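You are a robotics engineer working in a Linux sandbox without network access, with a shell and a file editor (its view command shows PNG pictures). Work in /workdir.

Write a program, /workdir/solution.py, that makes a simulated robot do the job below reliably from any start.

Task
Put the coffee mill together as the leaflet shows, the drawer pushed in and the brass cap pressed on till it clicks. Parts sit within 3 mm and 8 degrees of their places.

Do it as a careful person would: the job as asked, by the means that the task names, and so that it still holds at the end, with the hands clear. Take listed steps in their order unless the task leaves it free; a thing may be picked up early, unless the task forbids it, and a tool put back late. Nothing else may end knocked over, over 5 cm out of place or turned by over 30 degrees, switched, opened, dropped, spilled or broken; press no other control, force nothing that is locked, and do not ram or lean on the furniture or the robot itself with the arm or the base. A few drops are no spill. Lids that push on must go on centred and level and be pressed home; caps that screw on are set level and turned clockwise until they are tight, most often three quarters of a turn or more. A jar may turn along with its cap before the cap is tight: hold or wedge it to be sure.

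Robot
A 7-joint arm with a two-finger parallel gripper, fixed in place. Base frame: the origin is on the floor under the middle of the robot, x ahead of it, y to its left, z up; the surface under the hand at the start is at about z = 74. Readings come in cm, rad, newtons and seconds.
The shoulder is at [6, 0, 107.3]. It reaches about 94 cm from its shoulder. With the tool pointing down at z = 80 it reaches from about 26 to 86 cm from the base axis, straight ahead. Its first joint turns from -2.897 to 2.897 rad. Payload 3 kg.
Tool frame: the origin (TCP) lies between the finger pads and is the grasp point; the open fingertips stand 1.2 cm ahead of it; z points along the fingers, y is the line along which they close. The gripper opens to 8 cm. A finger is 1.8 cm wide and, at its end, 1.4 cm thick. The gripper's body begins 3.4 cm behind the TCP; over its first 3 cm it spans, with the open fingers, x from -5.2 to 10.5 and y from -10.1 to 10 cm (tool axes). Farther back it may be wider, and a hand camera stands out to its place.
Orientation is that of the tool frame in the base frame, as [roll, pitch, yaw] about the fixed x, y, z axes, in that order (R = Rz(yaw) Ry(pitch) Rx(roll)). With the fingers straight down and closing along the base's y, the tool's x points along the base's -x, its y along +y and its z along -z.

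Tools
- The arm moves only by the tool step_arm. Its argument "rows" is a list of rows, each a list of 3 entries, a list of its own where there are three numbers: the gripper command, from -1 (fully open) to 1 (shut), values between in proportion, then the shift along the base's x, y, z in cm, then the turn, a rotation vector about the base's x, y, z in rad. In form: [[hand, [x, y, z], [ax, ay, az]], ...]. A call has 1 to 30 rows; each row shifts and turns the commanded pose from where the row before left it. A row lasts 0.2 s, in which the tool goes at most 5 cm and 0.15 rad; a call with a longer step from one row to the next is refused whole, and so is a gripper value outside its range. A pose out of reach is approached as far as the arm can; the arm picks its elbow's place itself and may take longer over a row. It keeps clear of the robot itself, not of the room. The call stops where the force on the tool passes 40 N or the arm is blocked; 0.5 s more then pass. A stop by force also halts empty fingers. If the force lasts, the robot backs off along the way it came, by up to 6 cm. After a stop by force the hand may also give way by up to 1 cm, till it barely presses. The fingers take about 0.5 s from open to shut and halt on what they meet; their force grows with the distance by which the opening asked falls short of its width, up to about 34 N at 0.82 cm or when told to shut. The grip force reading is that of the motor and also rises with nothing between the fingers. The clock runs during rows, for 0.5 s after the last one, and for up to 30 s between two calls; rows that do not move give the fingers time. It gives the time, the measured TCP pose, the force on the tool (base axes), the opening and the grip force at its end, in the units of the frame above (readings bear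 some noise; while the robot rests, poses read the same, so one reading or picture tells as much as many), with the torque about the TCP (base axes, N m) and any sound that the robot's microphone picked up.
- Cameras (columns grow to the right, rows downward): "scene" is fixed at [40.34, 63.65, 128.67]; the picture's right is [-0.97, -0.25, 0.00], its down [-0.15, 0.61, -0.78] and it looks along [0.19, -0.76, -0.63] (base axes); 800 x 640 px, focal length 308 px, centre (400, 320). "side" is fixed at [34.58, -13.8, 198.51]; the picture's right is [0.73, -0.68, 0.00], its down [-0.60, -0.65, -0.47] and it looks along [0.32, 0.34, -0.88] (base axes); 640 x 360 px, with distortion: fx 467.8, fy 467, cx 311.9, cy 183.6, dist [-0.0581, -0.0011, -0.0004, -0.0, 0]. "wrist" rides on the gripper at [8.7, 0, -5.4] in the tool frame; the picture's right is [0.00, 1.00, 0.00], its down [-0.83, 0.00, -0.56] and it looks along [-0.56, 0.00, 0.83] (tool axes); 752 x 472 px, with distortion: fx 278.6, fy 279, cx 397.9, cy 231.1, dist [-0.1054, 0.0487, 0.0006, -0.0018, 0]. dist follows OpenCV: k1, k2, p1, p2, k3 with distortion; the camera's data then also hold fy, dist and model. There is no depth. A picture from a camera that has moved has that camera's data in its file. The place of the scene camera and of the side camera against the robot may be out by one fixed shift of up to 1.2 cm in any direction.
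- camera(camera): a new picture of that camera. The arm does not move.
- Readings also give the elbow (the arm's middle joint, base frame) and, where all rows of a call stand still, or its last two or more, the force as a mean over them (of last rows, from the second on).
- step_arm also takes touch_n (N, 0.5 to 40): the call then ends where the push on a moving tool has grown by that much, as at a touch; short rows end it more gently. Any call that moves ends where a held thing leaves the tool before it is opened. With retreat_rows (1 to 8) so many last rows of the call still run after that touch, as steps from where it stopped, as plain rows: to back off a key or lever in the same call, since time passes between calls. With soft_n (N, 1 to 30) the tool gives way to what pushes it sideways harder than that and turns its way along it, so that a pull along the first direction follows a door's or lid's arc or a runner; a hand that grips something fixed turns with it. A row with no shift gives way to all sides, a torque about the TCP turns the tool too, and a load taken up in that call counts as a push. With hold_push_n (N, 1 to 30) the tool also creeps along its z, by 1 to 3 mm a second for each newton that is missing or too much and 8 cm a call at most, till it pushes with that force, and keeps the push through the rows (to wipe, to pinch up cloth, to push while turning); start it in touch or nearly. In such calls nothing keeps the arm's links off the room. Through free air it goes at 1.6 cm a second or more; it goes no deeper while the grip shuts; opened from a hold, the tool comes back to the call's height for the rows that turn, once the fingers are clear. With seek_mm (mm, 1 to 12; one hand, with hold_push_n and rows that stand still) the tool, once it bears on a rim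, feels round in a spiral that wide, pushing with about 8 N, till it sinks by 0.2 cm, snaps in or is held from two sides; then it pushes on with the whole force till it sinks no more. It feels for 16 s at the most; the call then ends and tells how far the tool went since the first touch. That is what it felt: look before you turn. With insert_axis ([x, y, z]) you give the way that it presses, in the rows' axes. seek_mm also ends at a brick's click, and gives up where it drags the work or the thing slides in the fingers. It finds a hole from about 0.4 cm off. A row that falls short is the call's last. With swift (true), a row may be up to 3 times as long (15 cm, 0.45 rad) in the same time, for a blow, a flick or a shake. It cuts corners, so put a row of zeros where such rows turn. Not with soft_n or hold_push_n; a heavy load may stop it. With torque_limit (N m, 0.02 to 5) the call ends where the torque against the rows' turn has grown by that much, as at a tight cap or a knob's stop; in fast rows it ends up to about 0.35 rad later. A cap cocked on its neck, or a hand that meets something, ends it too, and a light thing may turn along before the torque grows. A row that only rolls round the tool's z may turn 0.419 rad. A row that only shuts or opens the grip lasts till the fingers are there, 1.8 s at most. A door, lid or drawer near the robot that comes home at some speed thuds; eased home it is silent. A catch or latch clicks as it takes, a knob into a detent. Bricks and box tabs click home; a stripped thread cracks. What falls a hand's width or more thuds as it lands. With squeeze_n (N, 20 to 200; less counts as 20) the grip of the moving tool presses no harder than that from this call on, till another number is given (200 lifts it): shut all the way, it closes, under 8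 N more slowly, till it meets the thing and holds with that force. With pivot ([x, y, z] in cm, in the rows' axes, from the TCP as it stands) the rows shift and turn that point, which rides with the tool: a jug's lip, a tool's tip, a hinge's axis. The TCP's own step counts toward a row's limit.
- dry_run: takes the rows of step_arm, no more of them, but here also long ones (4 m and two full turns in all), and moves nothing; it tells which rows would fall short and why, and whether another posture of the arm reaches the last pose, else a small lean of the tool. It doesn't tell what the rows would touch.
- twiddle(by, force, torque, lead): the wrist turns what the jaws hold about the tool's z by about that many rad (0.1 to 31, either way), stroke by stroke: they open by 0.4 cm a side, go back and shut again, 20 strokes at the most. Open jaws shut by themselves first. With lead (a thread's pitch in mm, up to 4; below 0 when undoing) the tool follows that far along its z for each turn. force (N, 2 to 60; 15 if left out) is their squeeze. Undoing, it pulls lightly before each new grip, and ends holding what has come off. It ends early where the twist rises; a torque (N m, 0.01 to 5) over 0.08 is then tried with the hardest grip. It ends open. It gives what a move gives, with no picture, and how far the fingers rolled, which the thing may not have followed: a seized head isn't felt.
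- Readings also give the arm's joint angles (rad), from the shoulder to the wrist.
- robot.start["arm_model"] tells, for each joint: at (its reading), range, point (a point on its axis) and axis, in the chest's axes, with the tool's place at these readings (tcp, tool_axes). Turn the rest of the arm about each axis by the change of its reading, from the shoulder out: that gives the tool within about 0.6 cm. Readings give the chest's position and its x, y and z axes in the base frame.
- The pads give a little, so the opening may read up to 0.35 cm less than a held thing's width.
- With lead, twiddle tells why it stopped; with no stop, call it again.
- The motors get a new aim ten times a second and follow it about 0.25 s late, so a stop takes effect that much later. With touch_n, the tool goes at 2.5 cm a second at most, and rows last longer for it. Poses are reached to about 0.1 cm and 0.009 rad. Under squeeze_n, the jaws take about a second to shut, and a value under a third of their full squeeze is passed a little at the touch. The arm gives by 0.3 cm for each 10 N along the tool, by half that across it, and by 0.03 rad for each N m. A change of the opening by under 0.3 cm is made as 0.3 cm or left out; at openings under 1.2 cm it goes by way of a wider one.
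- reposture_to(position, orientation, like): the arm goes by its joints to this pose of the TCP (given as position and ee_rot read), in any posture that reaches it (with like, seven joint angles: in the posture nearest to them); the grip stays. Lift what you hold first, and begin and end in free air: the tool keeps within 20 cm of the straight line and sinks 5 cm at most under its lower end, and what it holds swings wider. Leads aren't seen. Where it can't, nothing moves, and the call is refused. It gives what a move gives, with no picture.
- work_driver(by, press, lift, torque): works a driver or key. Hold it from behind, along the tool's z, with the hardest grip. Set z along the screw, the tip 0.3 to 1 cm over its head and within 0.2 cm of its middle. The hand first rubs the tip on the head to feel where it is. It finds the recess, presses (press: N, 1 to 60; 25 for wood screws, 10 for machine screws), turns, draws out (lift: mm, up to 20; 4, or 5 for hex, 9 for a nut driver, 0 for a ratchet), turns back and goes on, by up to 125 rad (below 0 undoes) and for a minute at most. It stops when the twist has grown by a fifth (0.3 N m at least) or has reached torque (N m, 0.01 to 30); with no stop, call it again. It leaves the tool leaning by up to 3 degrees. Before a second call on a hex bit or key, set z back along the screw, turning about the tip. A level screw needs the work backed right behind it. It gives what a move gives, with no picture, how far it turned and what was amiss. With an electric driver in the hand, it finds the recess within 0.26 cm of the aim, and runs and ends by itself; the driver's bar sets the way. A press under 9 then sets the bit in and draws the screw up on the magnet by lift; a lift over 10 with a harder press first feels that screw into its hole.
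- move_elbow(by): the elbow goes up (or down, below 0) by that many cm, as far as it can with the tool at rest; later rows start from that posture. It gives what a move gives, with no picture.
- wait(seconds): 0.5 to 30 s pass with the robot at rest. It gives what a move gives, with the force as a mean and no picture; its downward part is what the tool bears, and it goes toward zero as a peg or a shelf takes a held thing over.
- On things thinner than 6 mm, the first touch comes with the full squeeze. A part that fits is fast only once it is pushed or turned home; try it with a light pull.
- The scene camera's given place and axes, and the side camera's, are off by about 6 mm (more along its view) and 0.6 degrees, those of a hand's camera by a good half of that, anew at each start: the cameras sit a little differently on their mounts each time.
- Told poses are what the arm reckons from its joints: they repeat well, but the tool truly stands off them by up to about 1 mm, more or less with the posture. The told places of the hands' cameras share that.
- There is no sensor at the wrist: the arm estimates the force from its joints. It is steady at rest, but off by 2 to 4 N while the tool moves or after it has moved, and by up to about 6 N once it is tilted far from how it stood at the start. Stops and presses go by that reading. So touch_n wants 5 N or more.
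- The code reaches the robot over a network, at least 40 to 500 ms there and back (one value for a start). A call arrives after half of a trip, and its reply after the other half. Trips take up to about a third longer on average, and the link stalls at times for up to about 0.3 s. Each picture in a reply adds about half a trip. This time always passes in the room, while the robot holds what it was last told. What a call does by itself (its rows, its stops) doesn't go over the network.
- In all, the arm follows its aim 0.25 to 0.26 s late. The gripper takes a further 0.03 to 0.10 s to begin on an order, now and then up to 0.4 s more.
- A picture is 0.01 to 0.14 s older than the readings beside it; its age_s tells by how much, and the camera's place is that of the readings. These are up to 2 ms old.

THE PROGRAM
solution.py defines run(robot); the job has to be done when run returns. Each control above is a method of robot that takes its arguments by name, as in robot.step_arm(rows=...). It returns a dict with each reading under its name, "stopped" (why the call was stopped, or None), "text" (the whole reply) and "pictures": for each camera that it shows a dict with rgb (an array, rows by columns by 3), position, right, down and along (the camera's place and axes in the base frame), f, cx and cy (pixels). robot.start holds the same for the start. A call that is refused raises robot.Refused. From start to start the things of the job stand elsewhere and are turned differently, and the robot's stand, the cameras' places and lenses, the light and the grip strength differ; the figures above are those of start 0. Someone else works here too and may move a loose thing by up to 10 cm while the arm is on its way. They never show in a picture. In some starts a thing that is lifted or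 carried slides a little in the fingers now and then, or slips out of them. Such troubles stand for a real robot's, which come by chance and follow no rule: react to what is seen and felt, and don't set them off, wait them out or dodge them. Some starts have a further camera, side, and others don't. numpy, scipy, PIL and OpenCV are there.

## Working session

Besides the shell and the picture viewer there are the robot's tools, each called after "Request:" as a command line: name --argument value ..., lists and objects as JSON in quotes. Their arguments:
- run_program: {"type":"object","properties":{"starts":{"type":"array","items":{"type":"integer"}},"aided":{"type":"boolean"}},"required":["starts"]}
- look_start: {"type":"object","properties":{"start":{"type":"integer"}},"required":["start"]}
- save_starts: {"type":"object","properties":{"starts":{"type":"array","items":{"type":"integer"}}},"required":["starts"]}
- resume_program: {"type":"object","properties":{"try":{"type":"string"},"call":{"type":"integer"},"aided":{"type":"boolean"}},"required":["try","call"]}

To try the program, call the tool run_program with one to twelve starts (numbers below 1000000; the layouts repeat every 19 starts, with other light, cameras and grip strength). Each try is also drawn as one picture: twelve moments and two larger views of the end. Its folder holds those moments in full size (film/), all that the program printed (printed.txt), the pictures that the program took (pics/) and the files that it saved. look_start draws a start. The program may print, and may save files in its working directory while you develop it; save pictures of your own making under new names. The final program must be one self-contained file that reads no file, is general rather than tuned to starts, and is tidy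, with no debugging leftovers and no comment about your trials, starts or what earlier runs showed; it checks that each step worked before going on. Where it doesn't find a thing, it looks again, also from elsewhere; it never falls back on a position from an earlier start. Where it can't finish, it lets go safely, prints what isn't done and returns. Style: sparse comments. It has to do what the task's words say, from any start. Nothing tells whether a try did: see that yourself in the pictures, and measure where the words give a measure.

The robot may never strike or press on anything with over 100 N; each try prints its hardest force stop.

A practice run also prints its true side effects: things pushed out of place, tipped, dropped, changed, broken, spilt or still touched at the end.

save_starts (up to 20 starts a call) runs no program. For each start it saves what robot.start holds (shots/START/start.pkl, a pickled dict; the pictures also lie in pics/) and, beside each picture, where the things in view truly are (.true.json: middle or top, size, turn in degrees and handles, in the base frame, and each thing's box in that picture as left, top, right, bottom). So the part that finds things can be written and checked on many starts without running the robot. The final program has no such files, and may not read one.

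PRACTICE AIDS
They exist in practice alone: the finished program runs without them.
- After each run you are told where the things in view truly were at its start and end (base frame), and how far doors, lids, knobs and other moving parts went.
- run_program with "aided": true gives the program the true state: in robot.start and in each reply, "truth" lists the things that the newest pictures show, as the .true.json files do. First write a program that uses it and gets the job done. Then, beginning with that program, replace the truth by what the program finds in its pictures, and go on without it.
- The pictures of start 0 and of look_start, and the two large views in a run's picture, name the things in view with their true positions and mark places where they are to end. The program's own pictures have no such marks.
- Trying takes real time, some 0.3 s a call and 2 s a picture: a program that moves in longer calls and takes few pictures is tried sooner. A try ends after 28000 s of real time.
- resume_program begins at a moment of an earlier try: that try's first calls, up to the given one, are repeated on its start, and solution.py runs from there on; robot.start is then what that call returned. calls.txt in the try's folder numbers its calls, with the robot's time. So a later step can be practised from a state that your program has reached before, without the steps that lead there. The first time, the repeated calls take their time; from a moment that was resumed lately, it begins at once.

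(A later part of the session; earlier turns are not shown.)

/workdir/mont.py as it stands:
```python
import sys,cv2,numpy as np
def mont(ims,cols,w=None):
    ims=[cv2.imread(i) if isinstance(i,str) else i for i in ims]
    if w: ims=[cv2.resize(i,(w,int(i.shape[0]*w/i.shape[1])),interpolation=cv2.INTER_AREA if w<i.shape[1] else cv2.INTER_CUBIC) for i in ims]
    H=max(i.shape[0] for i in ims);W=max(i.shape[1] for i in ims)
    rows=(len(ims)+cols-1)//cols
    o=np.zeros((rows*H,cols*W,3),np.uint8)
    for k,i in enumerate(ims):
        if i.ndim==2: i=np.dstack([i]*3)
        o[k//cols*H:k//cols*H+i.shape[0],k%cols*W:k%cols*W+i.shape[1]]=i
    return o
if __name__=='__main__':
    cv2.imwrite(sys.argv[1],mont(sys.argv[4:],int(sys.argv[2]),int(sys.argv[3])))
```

View /workdir/v/a.png

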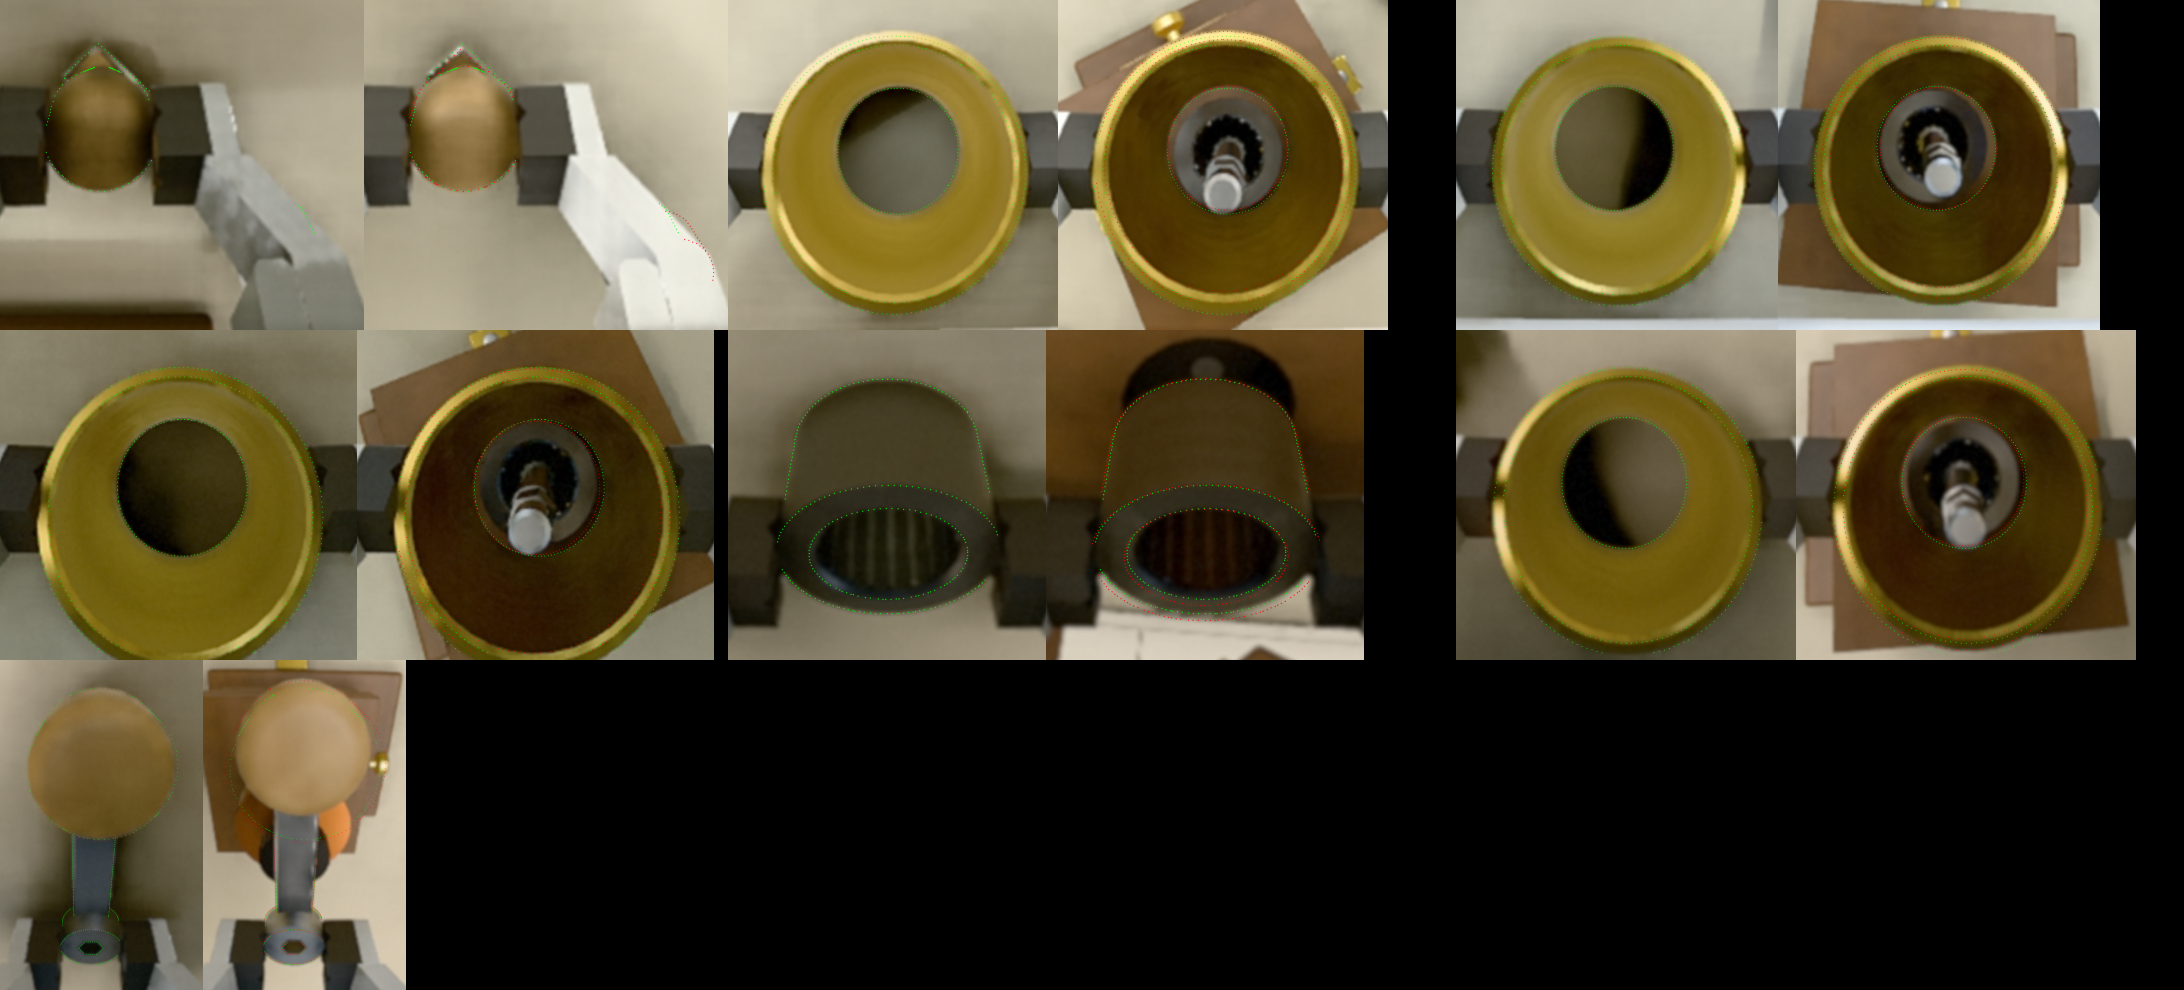

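```bash
cd /workdir && wc -l src/*.py dev.py lib.py && cat src/1_geometry.py
```

```text
  229 src/1_geometry.py
  178 src/2_arm.py
  263 src/3_vision.py
  236 src/4_plan.py
  121 src/5_scout.py
  212 src/6_job.py
   69 dev.py
   74 lib.py
 1382 total
"""Assembles the coffee mill: drawer, ring burr, shaft, hopper, cover, collar, crank, cap.

Things are found by fitting their shapes to the wrist camera's pictures. Lengths are in cm,
poses are 4x4 matrices. The mill's frame lies on the table under its socket, x toward its back.
"""
import itertools
from dataclasses import dataclass

import cv2
import numpy as np
from numpy.linalg import inv, norm
from scipy.ndimage import maximum_filter1d
from scipy.spatial import ConvexHull
from scipy.spatial.transform import Rotation

TABLE = 74.0
UP = np.array([0.0, 0.0, 1.0])
QUARTER = np.pi / 2


# Geometry

def shift(x=0.0, y=0.0, z=0.0):
    pose = np.eye(4)
    pose[:3, 3] = x, y, z
    return pose


def turn(x=0.0, y=0.0, z=0.0):
    pose = np.eye(4)
    pose[:3, :3] = cv2.Rodrigues(np.array([x, y, z], float))[0]
    return pose


def twist(six):
    return shift(*six[:3]) @ turn(*six[3:])


def apply(pose, points):
    return np.asarray(points) @ pose[:3, :3].T + pose[:3, 3]


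def unit(vectors):
    return vectors / np.maximum(norm(vectors, axis=-1, keepdims=True), 1e-12)


def wrap(angle):
    return (angle + np.pi) % (2 * np.pi) - np.pi


def heading(vector):
    return np.arctan2(vector[1], vector[0])


def rotvec(pose):
    return Rotation.from_matrix(pose[:3, :3]).as_rotvec()


def swing(a, b):
    """The rotation vector that takes the unit vector a to b by the shortest way."""
    axis = np.cross(a, b)
    return unit(axis) * np.arctan2(norm(axis), a @ b)


def tilt(pose):
    return np.arccos(np.clip(pose[2, 2], -1, 1))


def grid(xs, ys, z=0.0):
    x, y = np.meshgrid(xs, ys, indexing="ij")
    return np.stack([x, y, np.full(x.shape, z)], -1)


# Shapes

def lathe(profile, pose=np.eye(4), sides=40):
    profile = np.array(profile, float)
    angles = np.arange(sides) * 2 * np.pi / sides
    radius, height = profile[:, :1], profile[:, 1:]
    points = np.stack([radius * np.cos(angles), radius * np.sin(angles), height + 0 * angles], -1)
    a = np.arange((len(profile) - 1) * sides)
    b = a - a % sides + (a + 1) % sides
    faces = np.r_[np.c_[a, b, b + sides], np.c_[a, b + sides, a + sides]]
    return apply(pose, points.reshape(-1, 3)), faces


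def hull(points):
    solid = ConvexHull(points)
    faces = solid.simplices.copy()
    a, b, c = solid.points[faces].swapaxes(0, 1)
    inward = (np.cross(b - a, c - a) * solid.equations[:, :3]).sum(1) < 0
    faces[inward] = faces[inward, ::-1]
    return solid.points, faces


def corners(xs, ys, zs):
    return np.array(list(itertools.product(xs, ys, zs)), float)


def block(xs, ys, zs, bevel=0.0):
    points = corners(xs, ys, zs)
    if bevel:
        inward = np.sign(points.mean(0) - points) * bevel
        points = np.vstack([points + inward * (1 - axis) for axis in np.eye(3)])
    return hull(points)


class Shape:
    """A triangle mesh made of pieces: (mesh, material, whether its creases show)."""

    def __init__(self, *pieces, spacing=0.35):
        points, faces, materials, sharp = np.zeros((0, 3)), [], [], []
        for (vertices, triangles), material, creased in pieces:
            vertices, same = np.unique(vertices.round(5) + 0.0, axis=0, return_inverse=True)
            faces.append(same.ravel()[triangles] + len(points))
            points = np.vstack([points, vertices])
            materials += [material] * len(triangles)
            sharp += [creased] * len(triangles)
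        faces = np.vstack(faces)
        a, b, c = points[faces].swapaxes(0, 1)
        normals = np.cross(b - a, c - a)
        area = norm(normals, axis=1) / 2
        real = area > 1e-9
        faces, area = faces[real], area[real]
        self.points, self.triangles, self.normals = points, points[faces], unit(normals[real])
        self.middle = (points.min(0) + points.max(0)) / 2
        self.radius = norm(points - self.middle, axis=1).max()

        sides = {}
        for index, face in enumerate(faces):
            for pair in itertools.combinations(sorted(face), 2):
                sides.setdefault(pair, []).append(index)
        self.edges = points[np.array(list(sides))]
        self.sides = np.array([(both[0], both[-1]) for both in sides.values()])
        bent = self.normals[self.sides].prod(1).sum(1) < 0.85
        self.creases = bent & np.array(sharp)[real][self.sides[:, 0]]

        chance = np.random.default_rng(0)
        picked = chance.choice(len(faces), max(300, int(area.sum() / spacing**2)), p=area / area.sum())
        weights = chance.dirichlet(np.ones(3), len(picked))
        self.skin = (self.triangles[picked] * weights[..., None]).sum(1)
        self.skin_normals = self.normals[picked]
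        self.skin_materials = np.array(materials)[real][picked]
        self.cloud = np.vstack([self.skin, points, self._along(self.edges[bent], spacing)[0]])

    @staticmethod
    def _along(edges, step):
        vectors = edges[:, 1] - edges[:, 0]
        ends = np.cumsum(norm(vectors, axis=1))
        at = np.arange(step / 2, ends[-1], step)
        which = np.searchsorted(ends, at)
        tangents = unit(vectors[which])
        return edges[which, 1] - tangents * (ends[which] - at)[:, None], tangents

    def _facing(self, eye):
        return ((eye - self.triangles[:, 0]) * self.normals).sum(1) > 0

    def hides(self, eye, points):
        rays = points - eye
        near = norm(np.cross(unit(rays), self.middle - eye), axis=1) < self.radius
        if near.any():
            a, b, c = (self.triangles[self._facing(eye)] - eye).swapaxes(0, 1)
            u, v, w = (rays[near] @ np.cross(p, q).T for p, q in ((a, b), (b, c), (c, a)))
            before = (a * np.cross(b, c)).sum(1) > 0.998 * (u + v + w)
            near[near] = ((u <= 0) & (v <= 0) & (w <= 0) & before).any(1)
        return near

    def outline(self, eye, step):
        """Points and tangents on the silhouettes and creases seen from eye."""
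        first, second = self._facing(eye)[self.sides].T
        points, tangents = self._along(self.edges[(first != second) | (self.creases & first)], step)
        seen = ~self.hides(eye, points)
        return points[seen], tangents[seen]


def bore(radius, top, pose=np.eye(4), sides=40):
    """The mouth of a hole, as a disc just proud of the face that it is in."""
    return lathe([(radius, top - 0.15), (radius, top + 0.002), (0, top + 0.002)], pose, sides), "", True


MILL = Shape(
    (block((-4.98, 5.58), (-5.58, 5.58), (5.22, 7.58)), "walnut", True),
    (block((-4.96, 5.16), (2.91, 5.16), (1.0, 5.4)), "walnut", False),
    (block((-4.96, 5.16), (-5.16, -2.91), (1.0, 5.4)), "walnut", False),
    (block((4.0, 5.17), (-5.0, 5.0), (0.8, 5.4)), "walnut", False),
    (block((-8.48, 6.36), (-6.36, 6.36), (0.02, 1.0), 0.17), "walnut", False),
    (block((-1.2, 1.2), (-8.6, 8.6), (0.0, 0.24)), "brass", False),
    bore(2.04, 7.58),
)
DRAWER = Shape(
    (block((-0.73, 0.0), (-2.97, 2.97), (0.04, 4.14), 0.08), "oak", False),
    (block((-0.3, 8.6), (-2.77, 2.77), (0.0, 3.8)), "oak", True),
    (block((-0.3, 8.15), (-2.32, 2.32), (3.6, 3.802)), "oak", True),
    (lathe([(0.35, 0.5), (0.35, 1.83), (0.9, 1.83), (0.9, 2.4), (0.8, 2.5), (0, 2.5)],
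           shift(z=2.23) @ turn(y=-QUARTER), 24), "brass", False),
)
RING = Shape((lathe([(0, 0), (1.99, 0), (1.99, 2.62), (0, 2.62)]), "iron", True), bore(1.42, 2.62))
SHAFT = Shape(
    (lathe([(0, 0), (1.22, 0), (1.22, 0.38), (0.55, 2.4), (0.4, 2.4), (0.4, 9.83), (0.3, 9.83),
            (0.3, 10.87), (0.18, 11.0), (0, 11.0)], sides=24), "steel", False),
)
HOPPER = Shape(
    (lathe([(2.06, 0), (2.47, 0), (2.47, 1.85), (2.79, 2.8), (2.96, 4.62), (2.75, 4.62), (2.06, 1.9),
            (2.06, 0)]), "brass", False),
    (lathe([(2.8, 4.618), (2.748, 4.618), (2.72, 4.52)]), "", True),
)
COVER = Shape(
    (lathe([(0, 0), (2.4, 0), (2.4, 0.56), (2.96, 0.56), (2.96, 0.99), (0, 0.99)]), "copper", False),
    (lathe([(1.2, 0.8), (1.2, 2.1), (0, 2.1)]), "copper", True),
    bore(0.56, 2.1),
)
COLLAR = Shape((lathe([(0, 0.03), (1.6, 0.03), (1.6, 1.21), (0, 1.21)]), "black", True), bore(0.56, 1.21))
CRANK = Shape(
    (lathe([(0, 0), (1.0, 0), (1.0, 1.04), (0, 1.04)], sides=32), "steel", True),
    (block((0.5, 7.5), (-0.57, 0.57), (0.16, 0.4)), "steel", False),
    (lathe([(0.39, 0.3), (1.07, 1.76), (1.09, 2.71), (0.91, 3.0), (0, 3.0)], shift(6.8), 32), "beech", False),
    bore(0.41, 1.04, turn(z=QUARTER), 6),
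)
CAP = Shape((lathe([(0, 0), (0.9, 0), (0.9, 1.41), (0.5, 1.82), (0, 1.82)], sides=32), "brass", True))
LEAFLET = Shape(
    (hull(apply(shift(z=1.35) @ turn(y=-np.pi / 3), corners((0, 29.7), (-21, 21), (-0.2, 0)))), "paper", False),
    spacing=1.0,
)
FINGER = Shape(
    (block((-0.9, 0.9), (0.0, 1.5), (-0.7, 1.2)), "", True),
    (hull(np.r_[corners((-0.9, 0.9), (0.8, 1.7), [-0.5]), corners((-1.2, 1.2), (0.3, 2.8), [-3.8])]), "", True),
)
PALM = Shape((block((-1.2, 1.2), (-10.3, 10.3), (-10.0, -3.4)), "", True))
```

```bash
cd /workdir && cat src/2_arm.py src/3_vision.py
```

```text
# The arm

class Dropped(Exception):
    """The held part has left the fingers."""


class Failed(Exception):
    """A step did not work."""


def pointing(yaw, lean=0.0):
    """Fingers down with the camera looking along yaw; lean raises the camera's side."""
    return turn(z=yaw) @ turn(y=np.pi + lean)


class Arm:
    def __init__(self, robot):
        self.robot = robot
        self.reading = robot.start
        self.grip = -1.0
        self.holding = False
        self.heard = []
        model = robot.start["arm_model"]
        points = np.array(model["point"] + [model["tcp"]]) + robot.start["chest position"]
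        self.shoulder = points[1]
        self.upper, self.fore = norm(points[3] - points[1]), norm(points[5] - points[3])
        self.hand_length = (points[7] - points[5]) @ model["axis"][6]
        self.hand_offset = norm(np.cross(points[7] - points[5], model["axis"][6]))
        self.roll_range = model["range"][6]

    @property
    def pose(self):
        pose = shift(*self.reading["position"])
        pose[:3, :3] = Rotation.from_euler("xyz", self.reading["ee_rot"]).as_matrix()
        return pose

    @property
    def opening(self):
        return self.reading["opening"]

    @property
    def force(self):
        return np.array(self.reading.get("mean force", self.reading["contact_force"]))

    def bearing(self, point):
        return heading(point[:2] - self.shoulder[:2])

    def posture(self, pose):
        """Elbow, wrist, wrist bend and last joint's angle with the elbow up."""
        along = pose[:3, 2]
        flange = pose[:3, 3] - self.hand_length * along
        wrist = flange - self.hand_offset * unit(flange - self.shoulder)
        for _ in range(5):
            span = wrist - self.shoulder
            length, out = norm(span), unit(span)
            ahead = min((length**2 + self.upper**2 - self.fore**2) / (2 * length), self.upper)
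            elbow = self.shoulder + ahead * out + np.sqrt(self.upper**2 - ahead**2) * unit(UP - out[2] * out)
            forearm = unit(wrist - elbow)
            onward = forearm + 0.5 * unit(out * [1, 1, 0])
            side = unit(onward - (onward @ along) * along)
            side *= np.sign(np.cross(side, along) @ np.cross(UP, out)) or 1
            wrist = flange - self.hand_offset * side
        bend = np.arctan2(forearm @ side, forearm @ along)
        roll, easiest = np.arctan2(side @ pose[:3, 1], -side @ pose[:3, 0]), np.mean(self.roll_range)
        return elbow, wrist, bend, easiest + wrap(roll - easiest)

    def strain(self, pose):
        """Near 0 where the arm is at ease, 1 or more where it cannot go."""
        _, wrist, bend, roll = self.posture(pose)
        span = norm(wrist - self.shoulder)
        spare_roll = np.ptp(self.roll_range) / 2 - abs(roll - np.mean(self.roll_range))
        spares = ((self.upper + self.fore - span) / 5, (span - 24) / 6,
                  (bend + 0.1) / 0.4, (spare_roll - 0.2) / 0.5)
        return max(0.0, 1 - min(spares))

    def within_reach(self, pose):
        """The pose, drawn along its bearing to where the arm is at ease."""
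        easy = apply(shift(*self.shoulder) @ turn(z=self.bearing(pose[:3, 3])), [50, 0, 0])
        for _ in range(20):
            if self.strain(pose) > 0.6:
                pose = shift(*0.1 * (easy - pose[:3, 3])[:2]) @ pose
        return pose

    def _rows(self, rows, **options):
        for first in range(0, len(rows), 30):
            self.reading = self.robot.step_arm(rows=rows[first:first + 30], **options)
            stopped = self.reading["stopped"]
            if self.reading.get("heard"):
                self.heard.append(str(self.reading["heard"]))
            if self.holding and (self.opening < 0.2 or "left the tool" in (stopped or "")):
                self.holding = False
                raise Dropped
            if stopped or "out of reach" in self.reading["text"]:
                return False
        return True

    def split(self, pose):
        """The tool's lean as a rotation vector, and its yaw, counted the way the wrist can turn."""
        lean = swing(-UP, pose[:3, 2])
        yaw = heading(-(turn(*-lean) @ pose)[:3, 0])
        easiest = self.bearing(pose[:3, 3]) - np.mean(self.roll_range)
        return np.r_[pose[:3, 3], lean, easiest + wrap(yaw - easiest)]

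    def path(self, start, goal, step=3.5, spin=0.12):
        a, b = self.split(start), self.split(goal)
        count = int(np.ceil(max(1, norm((b - a)[:3]) / step, norm((b - a)[3:]) / spin)))
        while True:
            poses = [twist(v[:6]) @ pointing(v[6]) for v in np.linspace(a, b, count + 1)]
            if all(norm(rotvec(q @ inv(p))) < 0.145 for p, q in zip(poses, poses[1:])):
                return poses[1:]
            count += 1

    def move(self, *goals, step=3.5, spin=0.12, rest=0, **options):
        """Goes through the poses in straight lines; False if something stopped the tool."""
        poses = [self.pose]
        for goal in goals:
            poses += self.path(poses[-1], goal, step, spin)
        rows = [[self.grip, (b - a)[:3, 3].tolist(), rotvec(b @ inv(a)).tolist()]
                for a, b in zip(poses, poses[1:])]
        return self._rows(rows + self._still(rest), **options)

    def travel(self, *goals, step=3.5, spin=0.12):
        """A move through free air, in stages between which the elbow is brought back up."""
        poses = [self.pose]
        for goal in goals:
            poses += self.path(poses[-1], goal, step, spin)
        for stage in np.array_split(poses[1:], np.ceil(len(poses) / 14)):
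            if not self.move(*stage, step=5.0, spin=0.145):
                self.raise_elbow()
                if self.reading["stopped"] or not self.move(stage[-1], step=step, spin=spin):
                    return False
            self.raise_elbow()
        return True

    def raise_elbow(self):
        if norm(self.posture(self.pose)[0] - self.reading["elbow"]) > 9:
            self.reading = self.robot.move_elbow(by=20)

    def face(self, bearing):
        """Swings round to a bearing; if the robot's own mast is in the way, passes inside it."""
        def at(angle, reach, height):
            return shift(*self.shoulder) @ turn(z=angle) @ shift(reach, 0, height) @ pointing(0)

        goal = at(bearing, 50, 3)
        try:
            self.reading = self.robot.reposture_to(
                position=goal[:3, 3].tolist(), orientation=Rotation.from_matrix(goal[:3, :3]).as_euler("xyz").tolist(),
                like=[bearing, 0, 0, 2.1, 0, 1.1, 0])
        except self.robot.Refused:
            start = self.bearing(self.pose[:3, 3])
            aside = np.clip(start + 0.9 * np.sign(start - bearing), -3.1, 3.1)
            away = [at(angle, 45, 5) for angle in np.linspace(start, aside, 3)[1:]]
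            overhead = [at(angle, 12, 38) for angle in np.linspace(aside, bearing, 4)]
            self.travel(*away, *overhead, goal)

    def _still(self, count):
        return [[self.grip, [0, 0, 0], [0, 0, 0]]] * count

    def rest(self):
        self._rows(self._still(2))

    def settle(self, goal):
        """Takes out the error that a longer move leaves."""
        for _ in range(3):
            if norm((goal - self.pose)[:3, 3]) < 0.035 and norm(rotvec(goal @ inv(self.pose))) < 0.005:
                break
            self.move(goal, step=1.0)

    def open(self, width):
        self.holding = False
        self.grip = float(np.clip(1 - width / 4, -1, 1))
        self.rest()

    def shut(self):
        self.grip = 1.0
        self._rows(self._still(3))


# Pictures

# Middle and half range of log green, log red/green and log green/blue, relative to the table's.
COLOURS = {
    "copper": ((-0.9, 0.72, 0.8), (1.2, 0.33, 0.8)),
    "oak": ((-0.95, 0.28, 0.65), (1.25, 0.17, 0.8)),
    "brass": ((-0.6, 0.2, 1.3), (0.95, 0.17, 0.85)),
    "beech": ((-0.6, 0.2, 0.5), (0.7, 0.1, 0.45)),
    "iron": ((-1.15, 0.0, 0.1), (0.7, 0.12, 0.4)),
    "black": ((-1.9, 0.03, 0.05), (1.0, 0.17, 0.45)),
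    "paper": ((0.2, -0.04, -0.14), (0.55, 0.06, 0.105)),
    "table": ((-0.2, 0.0, 0.02), (0.6, 0.045, 0.075)),
}
ON_TABLE = (1, 1, 0, 0, 0, 0.2)


def sample(image, pixels, mode=cv2.INTER_LINEAR):
    flat = pixels.reshape(-1, pixels.shape[-2], 2).astype(np.float32)
    return cv2.remap(image, flat, None, mode).reshape(pixels.shape[:-1] + image.shape[2:])


def blur(image, sigma):
    return cv2.GaussianBlur(image.astype(np.float32), (0, 0), sigma)


def peaks(scores, points, apart, count):
    """The best of the points, no two of them closer than apart."""
    scores, points = scores.ravel().copy(), points.reshape(-1, 3)
    for _ in range(count):
        best = scores.argmax()
        if scores[best] <= 0:
            return
        yield scores[best], points[best]
        scores[norm(points - points[best], axis=1) < apart] = 0


def camera_pose(picture):
    pose = shift(*picture["position"])
    pose[:3, :3] = Rotation.from_matrix(np.array([picture["right"], picture["down"], picture["along"]]).T).as_matrix()
    return pose


class View:
    def __init__(self, picture, mount=np.eye(4), tool=None, opening=0.0):
        self.image = blur(picture["rgb"], 0.6)
        self.size = np.array(self.image.shape[1::-1])
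        self.focal = np.array([picture["f"], picture.get("fy", picture["f"])])
        self.centre = np.array([picture["cx"], picture["cy"]])
        self.distortion = picture.get("dist", np.zeros(5))
        self.told = camera_pose(picture)
        self.pose = self.told @ mount
        self.tool = tool
        self.hand = [] if tool is None else [(PALM, tool)] + [
            (FINGER, tool @ turn(z=side) @ shift(y=opening / 2)) for side in (0, np.pi)]

    @property
    def eye(self):
        return self.pose[:3, 3]

    def project(self, points, correction=np.eye(4)):
        local = apply(inv(self.pose @ correction), points)
        x, y = np.moveaxis(local[..., :2] / np.maximum(local[..., 2:], 1e-3), -1, 0).clip(-3, 3)
        k1, k2, p1, p2, k3 = self.distortion
        r = x * x + y * y
        gain = 1 + r * (k1 + r * (k2 + r * k3))
        bent = [x * gain + 2 * p1 * x * y + p2 * (r + 2 * x * x),
                y * gain + 2 * p2 * x * y + p1 * (r + 2 * y * y)]
        return np.stack(bent, -1) * self.focal + self.centre

    def sees(self, points, others):
        pixels = self.project(points)
        seen = ((pixels > 4) & (pixels < self.size - 5)).all(1)
        for shape, pose in self.hand + others:
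            back = inv(pose)
            seen &= ~shape.hides(apply(back, self.eye), apply(back, points))
        return seen

    def uncovered(self, others):
        """1 where neither the hand nor one of the others shows."""
        mask = np.ones(self.image.shape[:2], np.float32)
        for shape, pose in self.hand + others:
            points = apply(pose, shape.cloud)
            points = points[unit(points - self.eye) @ self.pose[:3, 2] > 0.4]
            if len(points) > 2:
                cv2.fillConvexPoly(mask, cv2.convexHull(self.project(points).astype(np.int32)), 0)
        return cv2.erode(mask, np.ones((7, 7)))

    def balance(self, table_points, others):
        """Rates each pixel for each material, by its colour against the table's."""
        red, green, blue = np.moveaxis(np.log(self.image + 8), -1, 0)
        colour = np.dstack([green, red - green, green - blue])
        pixels = self.project(table_points)
        bare = sample(self.uncovered(others), pixels) > 0.99
        colour -= np.median(sample(colour, pixels)[bare] if bare.sum() > 50 else colour.reshape(-1, 3), 0)
        self.likeness = {name: np.exp(-np.square(np.square((colour - np.float32(middle)) / np.float32(half))).sum(2))
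                         for name, (middle, half) in COLOURS.items()}
        around = np.log(cv2.medianBlur(self.image[..., 1].astype(np.uint8), 61) + np.float32(8))
        grey = (abs(colour[..., 1]) < 0.12) & (abs(colour[..., 2]) < 0.35)
        self.likeness["steel"] = np.clip(abs(green - around) / 0.3 - 0.2, 0, 1) * grey
        for glinting in ("steel", "iron"):
            self.likeness[glinting] = np.maximum(self.likeness[glinting], self.likeness["paper"])

    def outline(self, shape, pose, others, spacing=2.5):
        """A shape's visible edge points, in its own frame, and their normals in the picture."""
        eye = apply(inv(pose), self.eye)
        points, tangents = shape.outline(eye, spacing * norm(eye - shape.middle) / self.focal[0])
        seen = self.sees(apply(pose, points), others)
        points, tangents = points[seen], tangents[seen]
        along = unit(self.project(apply(pose, points + 0.01 * tangents)) - self.project(apply(pose, points)))
        return points, along[:, ::-1] * [1, -1]

    def edges_near(self, pixels, normals, reach):
        """Offset along each normal to the likeliest edge, and that edge's contrast."""
        steps = np.arange(-reach - 1, reach + 1.01, 0.25)
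        profile = sample(self.image, pixels[:, None] + normals[:, None] * steps[:, None], cv2.INTER_CUBIC)
        slope = norm(profile[:, 4:] - profile[:, :-4], axis=2) / np.sqrt(3)
        before, here, after, steps = slope[:, :-2], slope[:, 1:-1], slope[:, 2:], steps[3:-3]
        merit = ((here >= before) & (here > after)) * np.sqrt(here) * np.exp(-0.8 * (steps / reach)**2)
        best = np.arange(len(pixels)), merit.argmax(1)
        fine = 0.125 * (before - after)[best] / np.minimum((before - 2 * here + after)[best], -1e-6)
        return steps[best[1]] + fine.clip(-0.25, 0.25), here[best] * (merit[best] > 0)


def fit(shape, pose, views, spread, others=(), reach=0.3, frame=None):
    """Moves a shape until its edges lie on the pictures' edges, which are sought up to reach away.

    spread is how far each of x, y, z and the three turns may be off, in frame; six more
    numbers free the camera's mounting too. Gives the pose and the mounting's correction.
    """
    frame = shift(*apply(pose, shape.middle)) if frame is None else frame
    local = inv(frame) @ pose
    spread = np.r_[spread, np.zeros(12 - len(spread))]
    axes = np.diag(spread)[spread > 0]

    def unpack(x):
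        numbers = x @ axes
        return frame @ twist(numbers[:6]) @ local, twist(numbers[6:])

    def misses(x):
        moved, correction = unpack(x)
        return np.concatenate([((view.project(apply(moved, points), correction) - found) * normals).sum(1)
                               for view, points, normals, found in matches])

    x = np.zeros(len(axes))
    for share in (1, 0.7, 0.4, 0.2, 0):
        moved, correction = unpack(x)
        matches, trust, spans = [], [], []
        for view in views:
            points, normals = view.outline(shape, moved, list(others))
            if len(points):
                span = min(1.5 + share * reach * view.focal[0] / norm(view.eye - frame[:3, 3]), 16)
                pixels = view.project(apply(moved, points), correction)
                offset, contrast = view.edges_near(pixels, normals, span)
                matches.append((view, points, normals, pixels + normals * offset[:, None]))
                trust += list(np.clip((contrast - 2) / 10, 0, 1))
                spans += [span] * len(points)
        if not matches:
            break
        jacobian = np.array([misses(x + nudge) for nudge in 1e-3 * np.eye(len(x))]).T
        jacobian = (jacobian - misses(x)[:, None]) / 1e-3
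        for scale in (0.6, 0.4, 0.25, 0.25):
            miss = misses(x)
            weighted = jacobian.T * trust / (1 + (miss / spans / scale)**2)
            x = x - np.linalg.solve(weighted @ jacobian + np.eye(len(x)), weighted @ miss + x)
    return unpack(x)


def agreement(shape, pose, views, others=(), within=1.0):
    """The share of a shape's visible edges that the pictures show."""
    hits = [np.zeros(5)]
    for view in views:
        points, normals = view.outline(shape, pose, list(others))
        if len(points):
            offset, contrast = view.edges_near(view.project(apply(pose, points)), normals, 3 * within)
            hits.append((abs(offset) < within) & (contrast > 3))
    return np.concatenate(hits).mean()


def colour_match(points, materials, offsets, views, masks):
    """How well the pictures show these materials at these points, for each offset of them."""
    materials = np.broadcast_to(materials, len(points))
    match = np.ones(len(offsets))
    for material in set(materials) - {""}:
        chosen = points[materials == material]
        votes, seen = 0, 0.15 * len(chosen) * len(views)**0.5
        for view, mask in zip(views, masks):
            pixels = view.project(offsets[:, None] + chosen)
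            weight = sample(mask, pixels)
            votes += (weight * sample(view.likeness[material], pixels)).sum(1)
            seen += weight.sum(1)
        match *= (votes / seen)**(len(chosen) / (materials != "").sum())
    return match


def rating(shape, pose, views, others):
    masks = [view.uncovered(others) for view in views]
    colour = colour_match(apply(pose, shape.skin[:200]), shape.skin_materials[:200], np.zeros((1, 3)), views, masks)
    return colour[0] * agreement(shape, pose, views, others)


def plan_view(material, area, views, masks):
    return colour_match(np.zeros((1, 3)), material, area.reshape(-1, 3), views, masks).reshape(area.shape[:2])


def search(shape, poses, area, allowed, views, others):
    """The best rated way for the shape to lie in one of the poses on a grid of places: (rating, pose)."""
    masks = [view.uncovered(others) for view in views]
    taken = sum(plan_view(material, area + 0.7 * UP, views, masks) for material in set(shape.skin_materials) - {""})
    places = area[allowed & (cv2.dilate(blur(taken, 1), np.ones((7, 7))) > 0.3)]
    guesses = []
    for pose in poses if len(places) else []:
        scores = colour_match(apply(pose, shape.skin[:60]), shape.skin_materials[:60], places, views, masks)
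        guesses += [(score, shift(*place) @ pose) for score, place in peaks(scores, places, 2.5, 8)]
    guesses = sorted(guesses, key=lambda guess: -guess[0])[:8 + len(poses) // 4]
    fitted = [fit(shape, pose, views, ON_TABLE, others, reach)[0]
              for score, pose in guesses if score > 0.5 * guesses[0][0] for reach in (0.9, 0.35)]
    return max(((rating(shape, pose, views, others), pose) for pose in fitted),
               key=lambda found: found[0], default=(0.0, None))


def table_top(area, views, others):
    """Which points of the grid lie on the table."""
    bare = plan_view("table", area, views, [view.uncovered(others) for view in views])
    _, labels, sizes, _ = cv2.connectedComponentsWithStats((blur(bare, 2) > 0.4).astype(np.uint8))
    points = cv2.findNonZero((labels == 1 + sizes[1:, cv2.CC_STAT_AREA].argmax()).astype(np.uint8))
    top = cv2.fillConvexPoly(np.zeros(bare.shape, np.uint8), cv2.convexHull(points), 1)
    return cv2.erode(top, np.ones((17, 17))) > 0


def find_leaflet(mill, views):
    """Looks behind the mill for the lower edge of a white board."""
    others = [(MILL, mill)]
    masks = [view.uncovered(others) for view in views]
    places = apply(mill, grid(np.arange(10, 32.0), np.arange(-24, 24.0)).reshape(-1, 3))
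    inside = grid([0.4], np.arange(-20, 21.0), 2.0).reshape(-1, 3)
    outside = np.r_[inside - [1.4, 0, 0.7], corners([1.0] * 5, (-22.5, 22.5), [3.0])]
    guesses = []
    for yaw in heading(mill[:, 0]) + np.arange(-0.3, 0.31, 0.04):
        white, around = (colour_match(apply(turn(z=yaw), points), "paper", places, views, masks)
                         for points in (inside, outside))
        guesses.append(((white - around).max(), shift(*places[(white - around).argmax()]) @ turn(z=yaw)))
    return fit(LEAFLET, max(guesses, key=lambda guess: guess[0])[1], views, ON_TABLE, others, 1.0)[0]


def mill_candidates(view):
    """Places where a brown top with a dark socket stands on a light table."""
    points = grid(np.arange(-50, 100, 0.5), np.arange(-100, 100, 0.5), TABLE + 7.6)
    red, green, blue = np.moveaxis(np.log(sample(view.image, view.project(points)) + 6), -1, 0)
    brown = (red - green > 0.15) & (red - green < 0.9) & (red - blue > 0.25) & (green < 4.9)

    def around(image, inner, outer):
        offsets = np.arange(-outer, outer + 0.1, 0.5)
        radius = np.hypot(*np.meshgrid(offsets, offsets))
        kernel = (radius >= inner) & (radius <= outer)
        return cv2.filter2D(image.astype(np.float32), -1, kernel / kernel.sum())

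    socket = np.clip(around(red, 2.5, 4.5) - around(red, 0, 1.5), 0, 2)
    table = around((green > 4.4) & ~brown, 12, 16)
    within_reach = abs(norm(points[..., :2], axis=-1) - 62) < 30
    scores = around(brown, 2.5, 5)**3 * socket * table * within_reach
    return [(score, point - 7.6 * UP) for score, point in peaks(scores, points, 8, 3)]
```

```bash
cd /workdir && cat src/4_plan.py
```

```text
# The parts, and ways to handle them

@dataclass(eq=False)
class Part:
    name: str
    shape: Shape
    seat: np.ndarray    # its place, in the mill's frame
    entry: float        # how far above its seat it first meets the mill
    width: float        # between the fingers
    floor: float        # the fingertips stay above this height on it
    middle: float       # the height to take it at when it has fallen over
    round: bool = True

    def __str__(self):
        return self.name


PARTS = drawer, ring, shaft, hopper, cover, collar, crank, cap = (
    Part("drawer", DRAWER, shift(-5, 0, 1), 0.0, 5.6, 2.45, 2.0, round=False),
    Part("ring burr", RING, shift(z=6.1), 1.5, 4.0, 1.65, 1.5),
    Part("burr shaft", SHAFT, shift(z=6.1), 2.6, 0.8, 7.0, 7.0),
    Part("hopper", HOPPER, shift(z=7.6), 1.1, 5.9, 2.8, 4.0),
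    Part("cover", COVER, shift(z=11.6), 5.5, 2.3, 1.12, 1.5),
    Part("collar", COLLAR, shift(z=13.7), 3.4, 3.1, 0.17, 0.6),
    Part("crank", CRANK, shift(z=14.9) @ turn(z=-QUARTER), 2.2, 2.0, 0.13, 0.5, round=False),
    Part("cap", CAP, shift(z=16.15), 0.95, 1.8, 0.25, 0.8),
)
DRAWER_RUN = 5.2
DRAWER_LANE = np.array([((-27, -3, 3), (-5, 3, 30)), ((-17.5, -6, 0), (-5, 6, 30)), ((-19, -10.5, 6), (-3, 10.5, 30))])

FINGERTIP = 1.23
HAND = np.array([
    ((-2.0, -10.3, -5.0), (2.0, 10.3, -3.3)),
    ((-3.2, -10.3, -10.5), (3.2, 10.3, -5.0)),
    ((-5.3, -3.0, -9.0), (0.0, 3.0, -4.3)),
    ((6.8, -2.5, -8.5), (11.0, 2.5, -3.3)),
    ((0.0, -2.0, -13.0), (9.0, 2.0, -7.5)),
    ((-9.0, -3.0, -18.0), (0.0, 3.0, -12.5)),
])
LINK_RADIUS = 5.8
CLEARANCE = 2.0
LEANS = np.radians([0, 12, -12, 22, -22, 32, 42, 52])
YAWS = np.radians(np.arange(0, 360, 15))


def hand_boxes(opening):
    half = opening / 2
    finger = np.array([((-0.9, half, -1.2), (0.9, half + 1.7, FINGERTIP)), ((-1.2, half, -3.4), (1.2, half + 2.8, -1.2))])
    return np.r_[HAND, finger, np.sort(finger * [1, -1, 1], axis=1)]


def bounds(points):
    return np.array([[points.min(0), points.max(0)]])


def lowest(pose, boxes):
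    return pose[2, 3] + (boxes * pose[2, :3]).min(1).sum(1).min()


def gap(boxes, points):
    if not len(points):
        return np.inf
    beyond = np.maximum(boxes[:, None, 0] - points, points - boxes[:, None, 1]).clip(0)
    return np.sqrt(np.square(beyond).sum(2).min())


def jaw_opening(part):
    return min(8.0, part.width + 1.6)


def upright(pose):
    return tilt(pose) < 0.2


def lean_of(tool):
    return tilt(tool @ pointing(0))


def grasps(part, pose, makeshift):
    """Tool poses that take the part where it lies, the fingers closing level.

    The makeshift ones do for moving it about, but not for fitting it.
    """
    if not part.round:
        across = pose[:3, 1] if abs(pose[2, 1]) < 0.7 else pose[:3, 2]
        yaws = heading(across) + np.array([QUARTER, -QUARTER])
    elif abs(pose[2, 2]) > 0.98:
        yaws = YAWS
    else:
        yaws = heading(pose[:3, 2]) + np.array([0, np.pi])
    holds = [(2.8 if part is drawer else 0.0, part.floor, yaws)]
    if makeshift and upright(pose):
        holds += {drawer: [(6.5, part.floor, yaws)], crank: [(6.8, 1.4, YAWS)]}.get(part, [])
    bottom = apply(pose, part.shape.points)[:, 2].min()
    for (along, floor, yaws), lean in itertools.product(holds, LEANS):
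        tip = FINGERTIP * np.cos(lean) + 0.9 * abs(np.sin(lean))
        point = apply(pose, [along, 0, floor + tip if upright(pose) else part.middle])
        point[2] = max(point[2], bottom + 0.1 + tip)
        for yaw in yaws:
            yield shift(*point) @ pointing(yaw, lean)


class Bench:
    """What stands where, as far as the pictures have shown, and how the hand gets at it."""

    def __init__(self, arm, mill, leaflet):
        self.arm, self.mill, self.leaflet = arm, mill, leaflet
        self.poses = {}
        self.fitted = []

    def things(self, *without):
        return [(MILL, self.mill), (LEAFLET, self.leaflet)] + [
            (part.shape, pose) for part, pose in self.poses.items() if part not in without]

    def loose(self):
        return [part for part in self.poses if part not in self.fitted]

    def points(self, part):
        return apply(self.poses[part], part.shape.cloud)

    def cloud(self, *without):
        points = np.vstack([apply(pose, shape.cloud) for shape, pose in self.things(*without)])
        return points[np.unique((points / 0.5).round(), axis=0, return_index=True)[1]]

    def room(self, tool, boxes, cloud):
        """How far boxes on the tool and the forearm are from the points, and the hand from the table."""
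        local = apply(inv(tool), cloud)
        nearby = ((local > boxes.min((0, 1)) - 3) & (local < boxes.max((0, 1)) + 3)).all(1)
        elbow, wrist, _, _ = self.arm.posture(tool)
        links = np.r_[apply(tool, [(0, 0, -15), (0, 0, -20), (0, 0, -26)]), np.linspace(wrist, elbow, 8)]
        high = cloud[cloud[:, 2] > links[:, 2].min() - LINK_RADIUS - 4]
        return min(gap(boxes, local[nearby]), gap(np.stack([links, links], 1), high) - LINK_RADIUS,
                   lowest(tool, HAND) - TABLE, links[:, 2].min() - LINK_RADIUS - TABLE)

    def cost(self, tool, opening, cloud):
        boxes = hand_boxes(opening)
        strain = max(self.arm.strain(tool), self.arm.strain(shift(z=8) @ tool))
        room = self.room(tool, boxes, cloud[cloud[:, 2] > lowest(tool, boxes)]) if strain < 1 else 0
        return 3 * strain**2 + 1.5 / min(room, 3) + lean_of(tool) if room > 0.45 else np.inf

    def can_take(self, part, cloud, makeshift=False):
        return any(self.cost(tool, jaw_opening(part), cloud) < 3.5 for tool in grasps(part, self.poses[part], makeshift))

    def plan(self, part, targets, makeshift=False):
        """The easiest way to take the part to one of the targets: (tool at the grasp, target), or None."""
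        cloud, pose = self.cloud(part), self.poses[part]
        picks = [(self.cost(tool, jaw_opening(part), cloud), tool) for tool in grasps(part, pose, makeshift)]
        least, best, known = np.inf, None, {}
        for first, tool in sorted((pick for pick in picks if pick[0] < np.inf), key=lambda pick: pick[0]):
            for target in targets:
                there = target @ inv(pose) @ tool
                yaws = [self.arm.split(each)[-1] for each in (tool, there)]
                total = first + 0.1 * abs(yaws[0] - self.arm.bearing(tool[:3, 3])) + 0.25 * np.ptp(yaws)
                if total + 0.5 + lean_of(there) < least:
                    key = tuple(there.round(2).flat)
                    if key not in known:
                        known[key] = self.cost(there, part.width + 1.2, cloud)
                    if total + known[key] < least:
                        least, best = total + known[key], (tool, target)
        return best

    def seats(self, part):
        """The poses in which the part is let go at the mill."""
        if part is drawer:
            return [self.mill @ shift(-DRAWER_RUN) @ part.seat]
        return [self.mill @ part.seat @ turn(z=yaw) for yaw in (YAWS if part.round else [0])]

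    def in_lane(self, points):
        return drawer not in self.fitted and gap(DRAWER_LANE, apply(inv(self.mill), points)) < 1.0

    def free_spots(self, part):
        """Upright poses on the table near the part, with room around them."""
        cloud = self.cloud(part)
        standing = turn(*rotvec(part.seat)) @ shift(*-part.shape.middle * [1, 1, 0])
        footprint = bounds(np.r_[part.shape.points, part.shape.points + 20 * UP])
        spots = []
        for place in grid(np.arange(-24, 1, 3.0), np.arange(-33, 34, 3.0)).reshape(-1, 3):
            pose = self.mill @ shift(*place) @ standing
            if norm(place) > 17 and not self.in_lane(apply(pose, part.shape.cloud)):
                room = gap(footprint, apply(inv(pose), cloud))
                way = norm((pose - self.poses[part])[:2, 3]) + norm(place)
                spots += [(way - 6 * min(room, 7), pose)] * int(room > 2.5)
        spots.sort(key=lambda spot: spot[0])
        return [pose @ turn(z=yaw) for _, pose in spots[:5] for yaw in (YAWS[::2] if part.round else [0])]

    def blockers(self, part):
        """Loose parts that keep the hand from this one."""
        near = [other for other in self.loose() if 0 < norm((self.poses[other] - self.poses[part])[:3, 3]) < 18]
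        for count in (1, 2):
            for others in itertools.combinations(near, count):
                if self.can_take(part, self.cloud(part, *others), True):
                    return list(others)
        return []

    def next_move(self, part):
        """What to take next so as to get the part fitted: (part, tool, target, whether that fits it)."""
        built = np.vstack([self.cloud(*PARTS)] + [apply(self.mill @ each.seat, each.shape.cloud) for each in PARTS])
        hindering = [other for other in self.loose() if other is not part
                     and (self.in_lane(self.points(other)) or not self.can_take(other, built))]
        for wanted in hindering + [part]:
            plan = wanted is part and self.plan(part, self.seats(part))
            if plan:
                return part, *plan, True
            for moved in [wanted] + self.blockers(wanted):
                plan = self.plan(moved, self.free_spots(moved), True)
                if plan:
                    return moved, *plan, False
        raise Failed(f"the hand cannot get at the {part}")

    def lifted(self, tool, boxes, cloud):
        while self.room(tool, boxes, cloud) < CLEARANCE or lowest(tool, boxes) < TABLE + CLEARANCE:
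            tool = shift(z=1.0) @ tool
        return tool

    def route(self, goal, boxes, level=TABLE):
        """Tool poses that lead up, across at level or as much higher as is needed, and down to the goal."""
        start, cloud = self.arm.pose, self.cloud()
        level = max(level, min(start[2, 3], goal[2, 3]))
        way = [shift(z=level - tool[2, 3]) @ tool for tool in [start] + self.arm.path(start, goal, step=2.5)]
        lifts = maximum_filter1d([self.lifted(tool, boxes, cloud)[2, 3] - level for tool in way], 3)
        lifts = np.minimum(np.maximum.accumulate(lifts), np.maximum.accumulate(lifts[::-1])[::-1])
        return [shift(z=lift) @ tool for lift, tool in zip(lifts, way)] + [goal]

    def go(self, goal, load=None):
        """Takes the tool to the goal; load is the points of what it holds, in its frame."""
        boxes = hand_boxes(self.arm.opening)
        route = self.route(goal, boxes, TABLE + 15) if load is None else self.route(goal, np.r_[boxes, bounds(load)])
        if not self.arm.travel(*route):
            raise Failed("the arm was stopped on its way")

    def viewpoint(self, point, height, yaw):
        """A free pose within reach from which the hand's camera sees the point."""
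        tool = shift(*point[:2], TABLE + height) @ pointing(self.arm.bearing(point) + yaw)
        return self.lifted(self.arm.within_reach(tool), hand_boxes(8), self.cloud())
```

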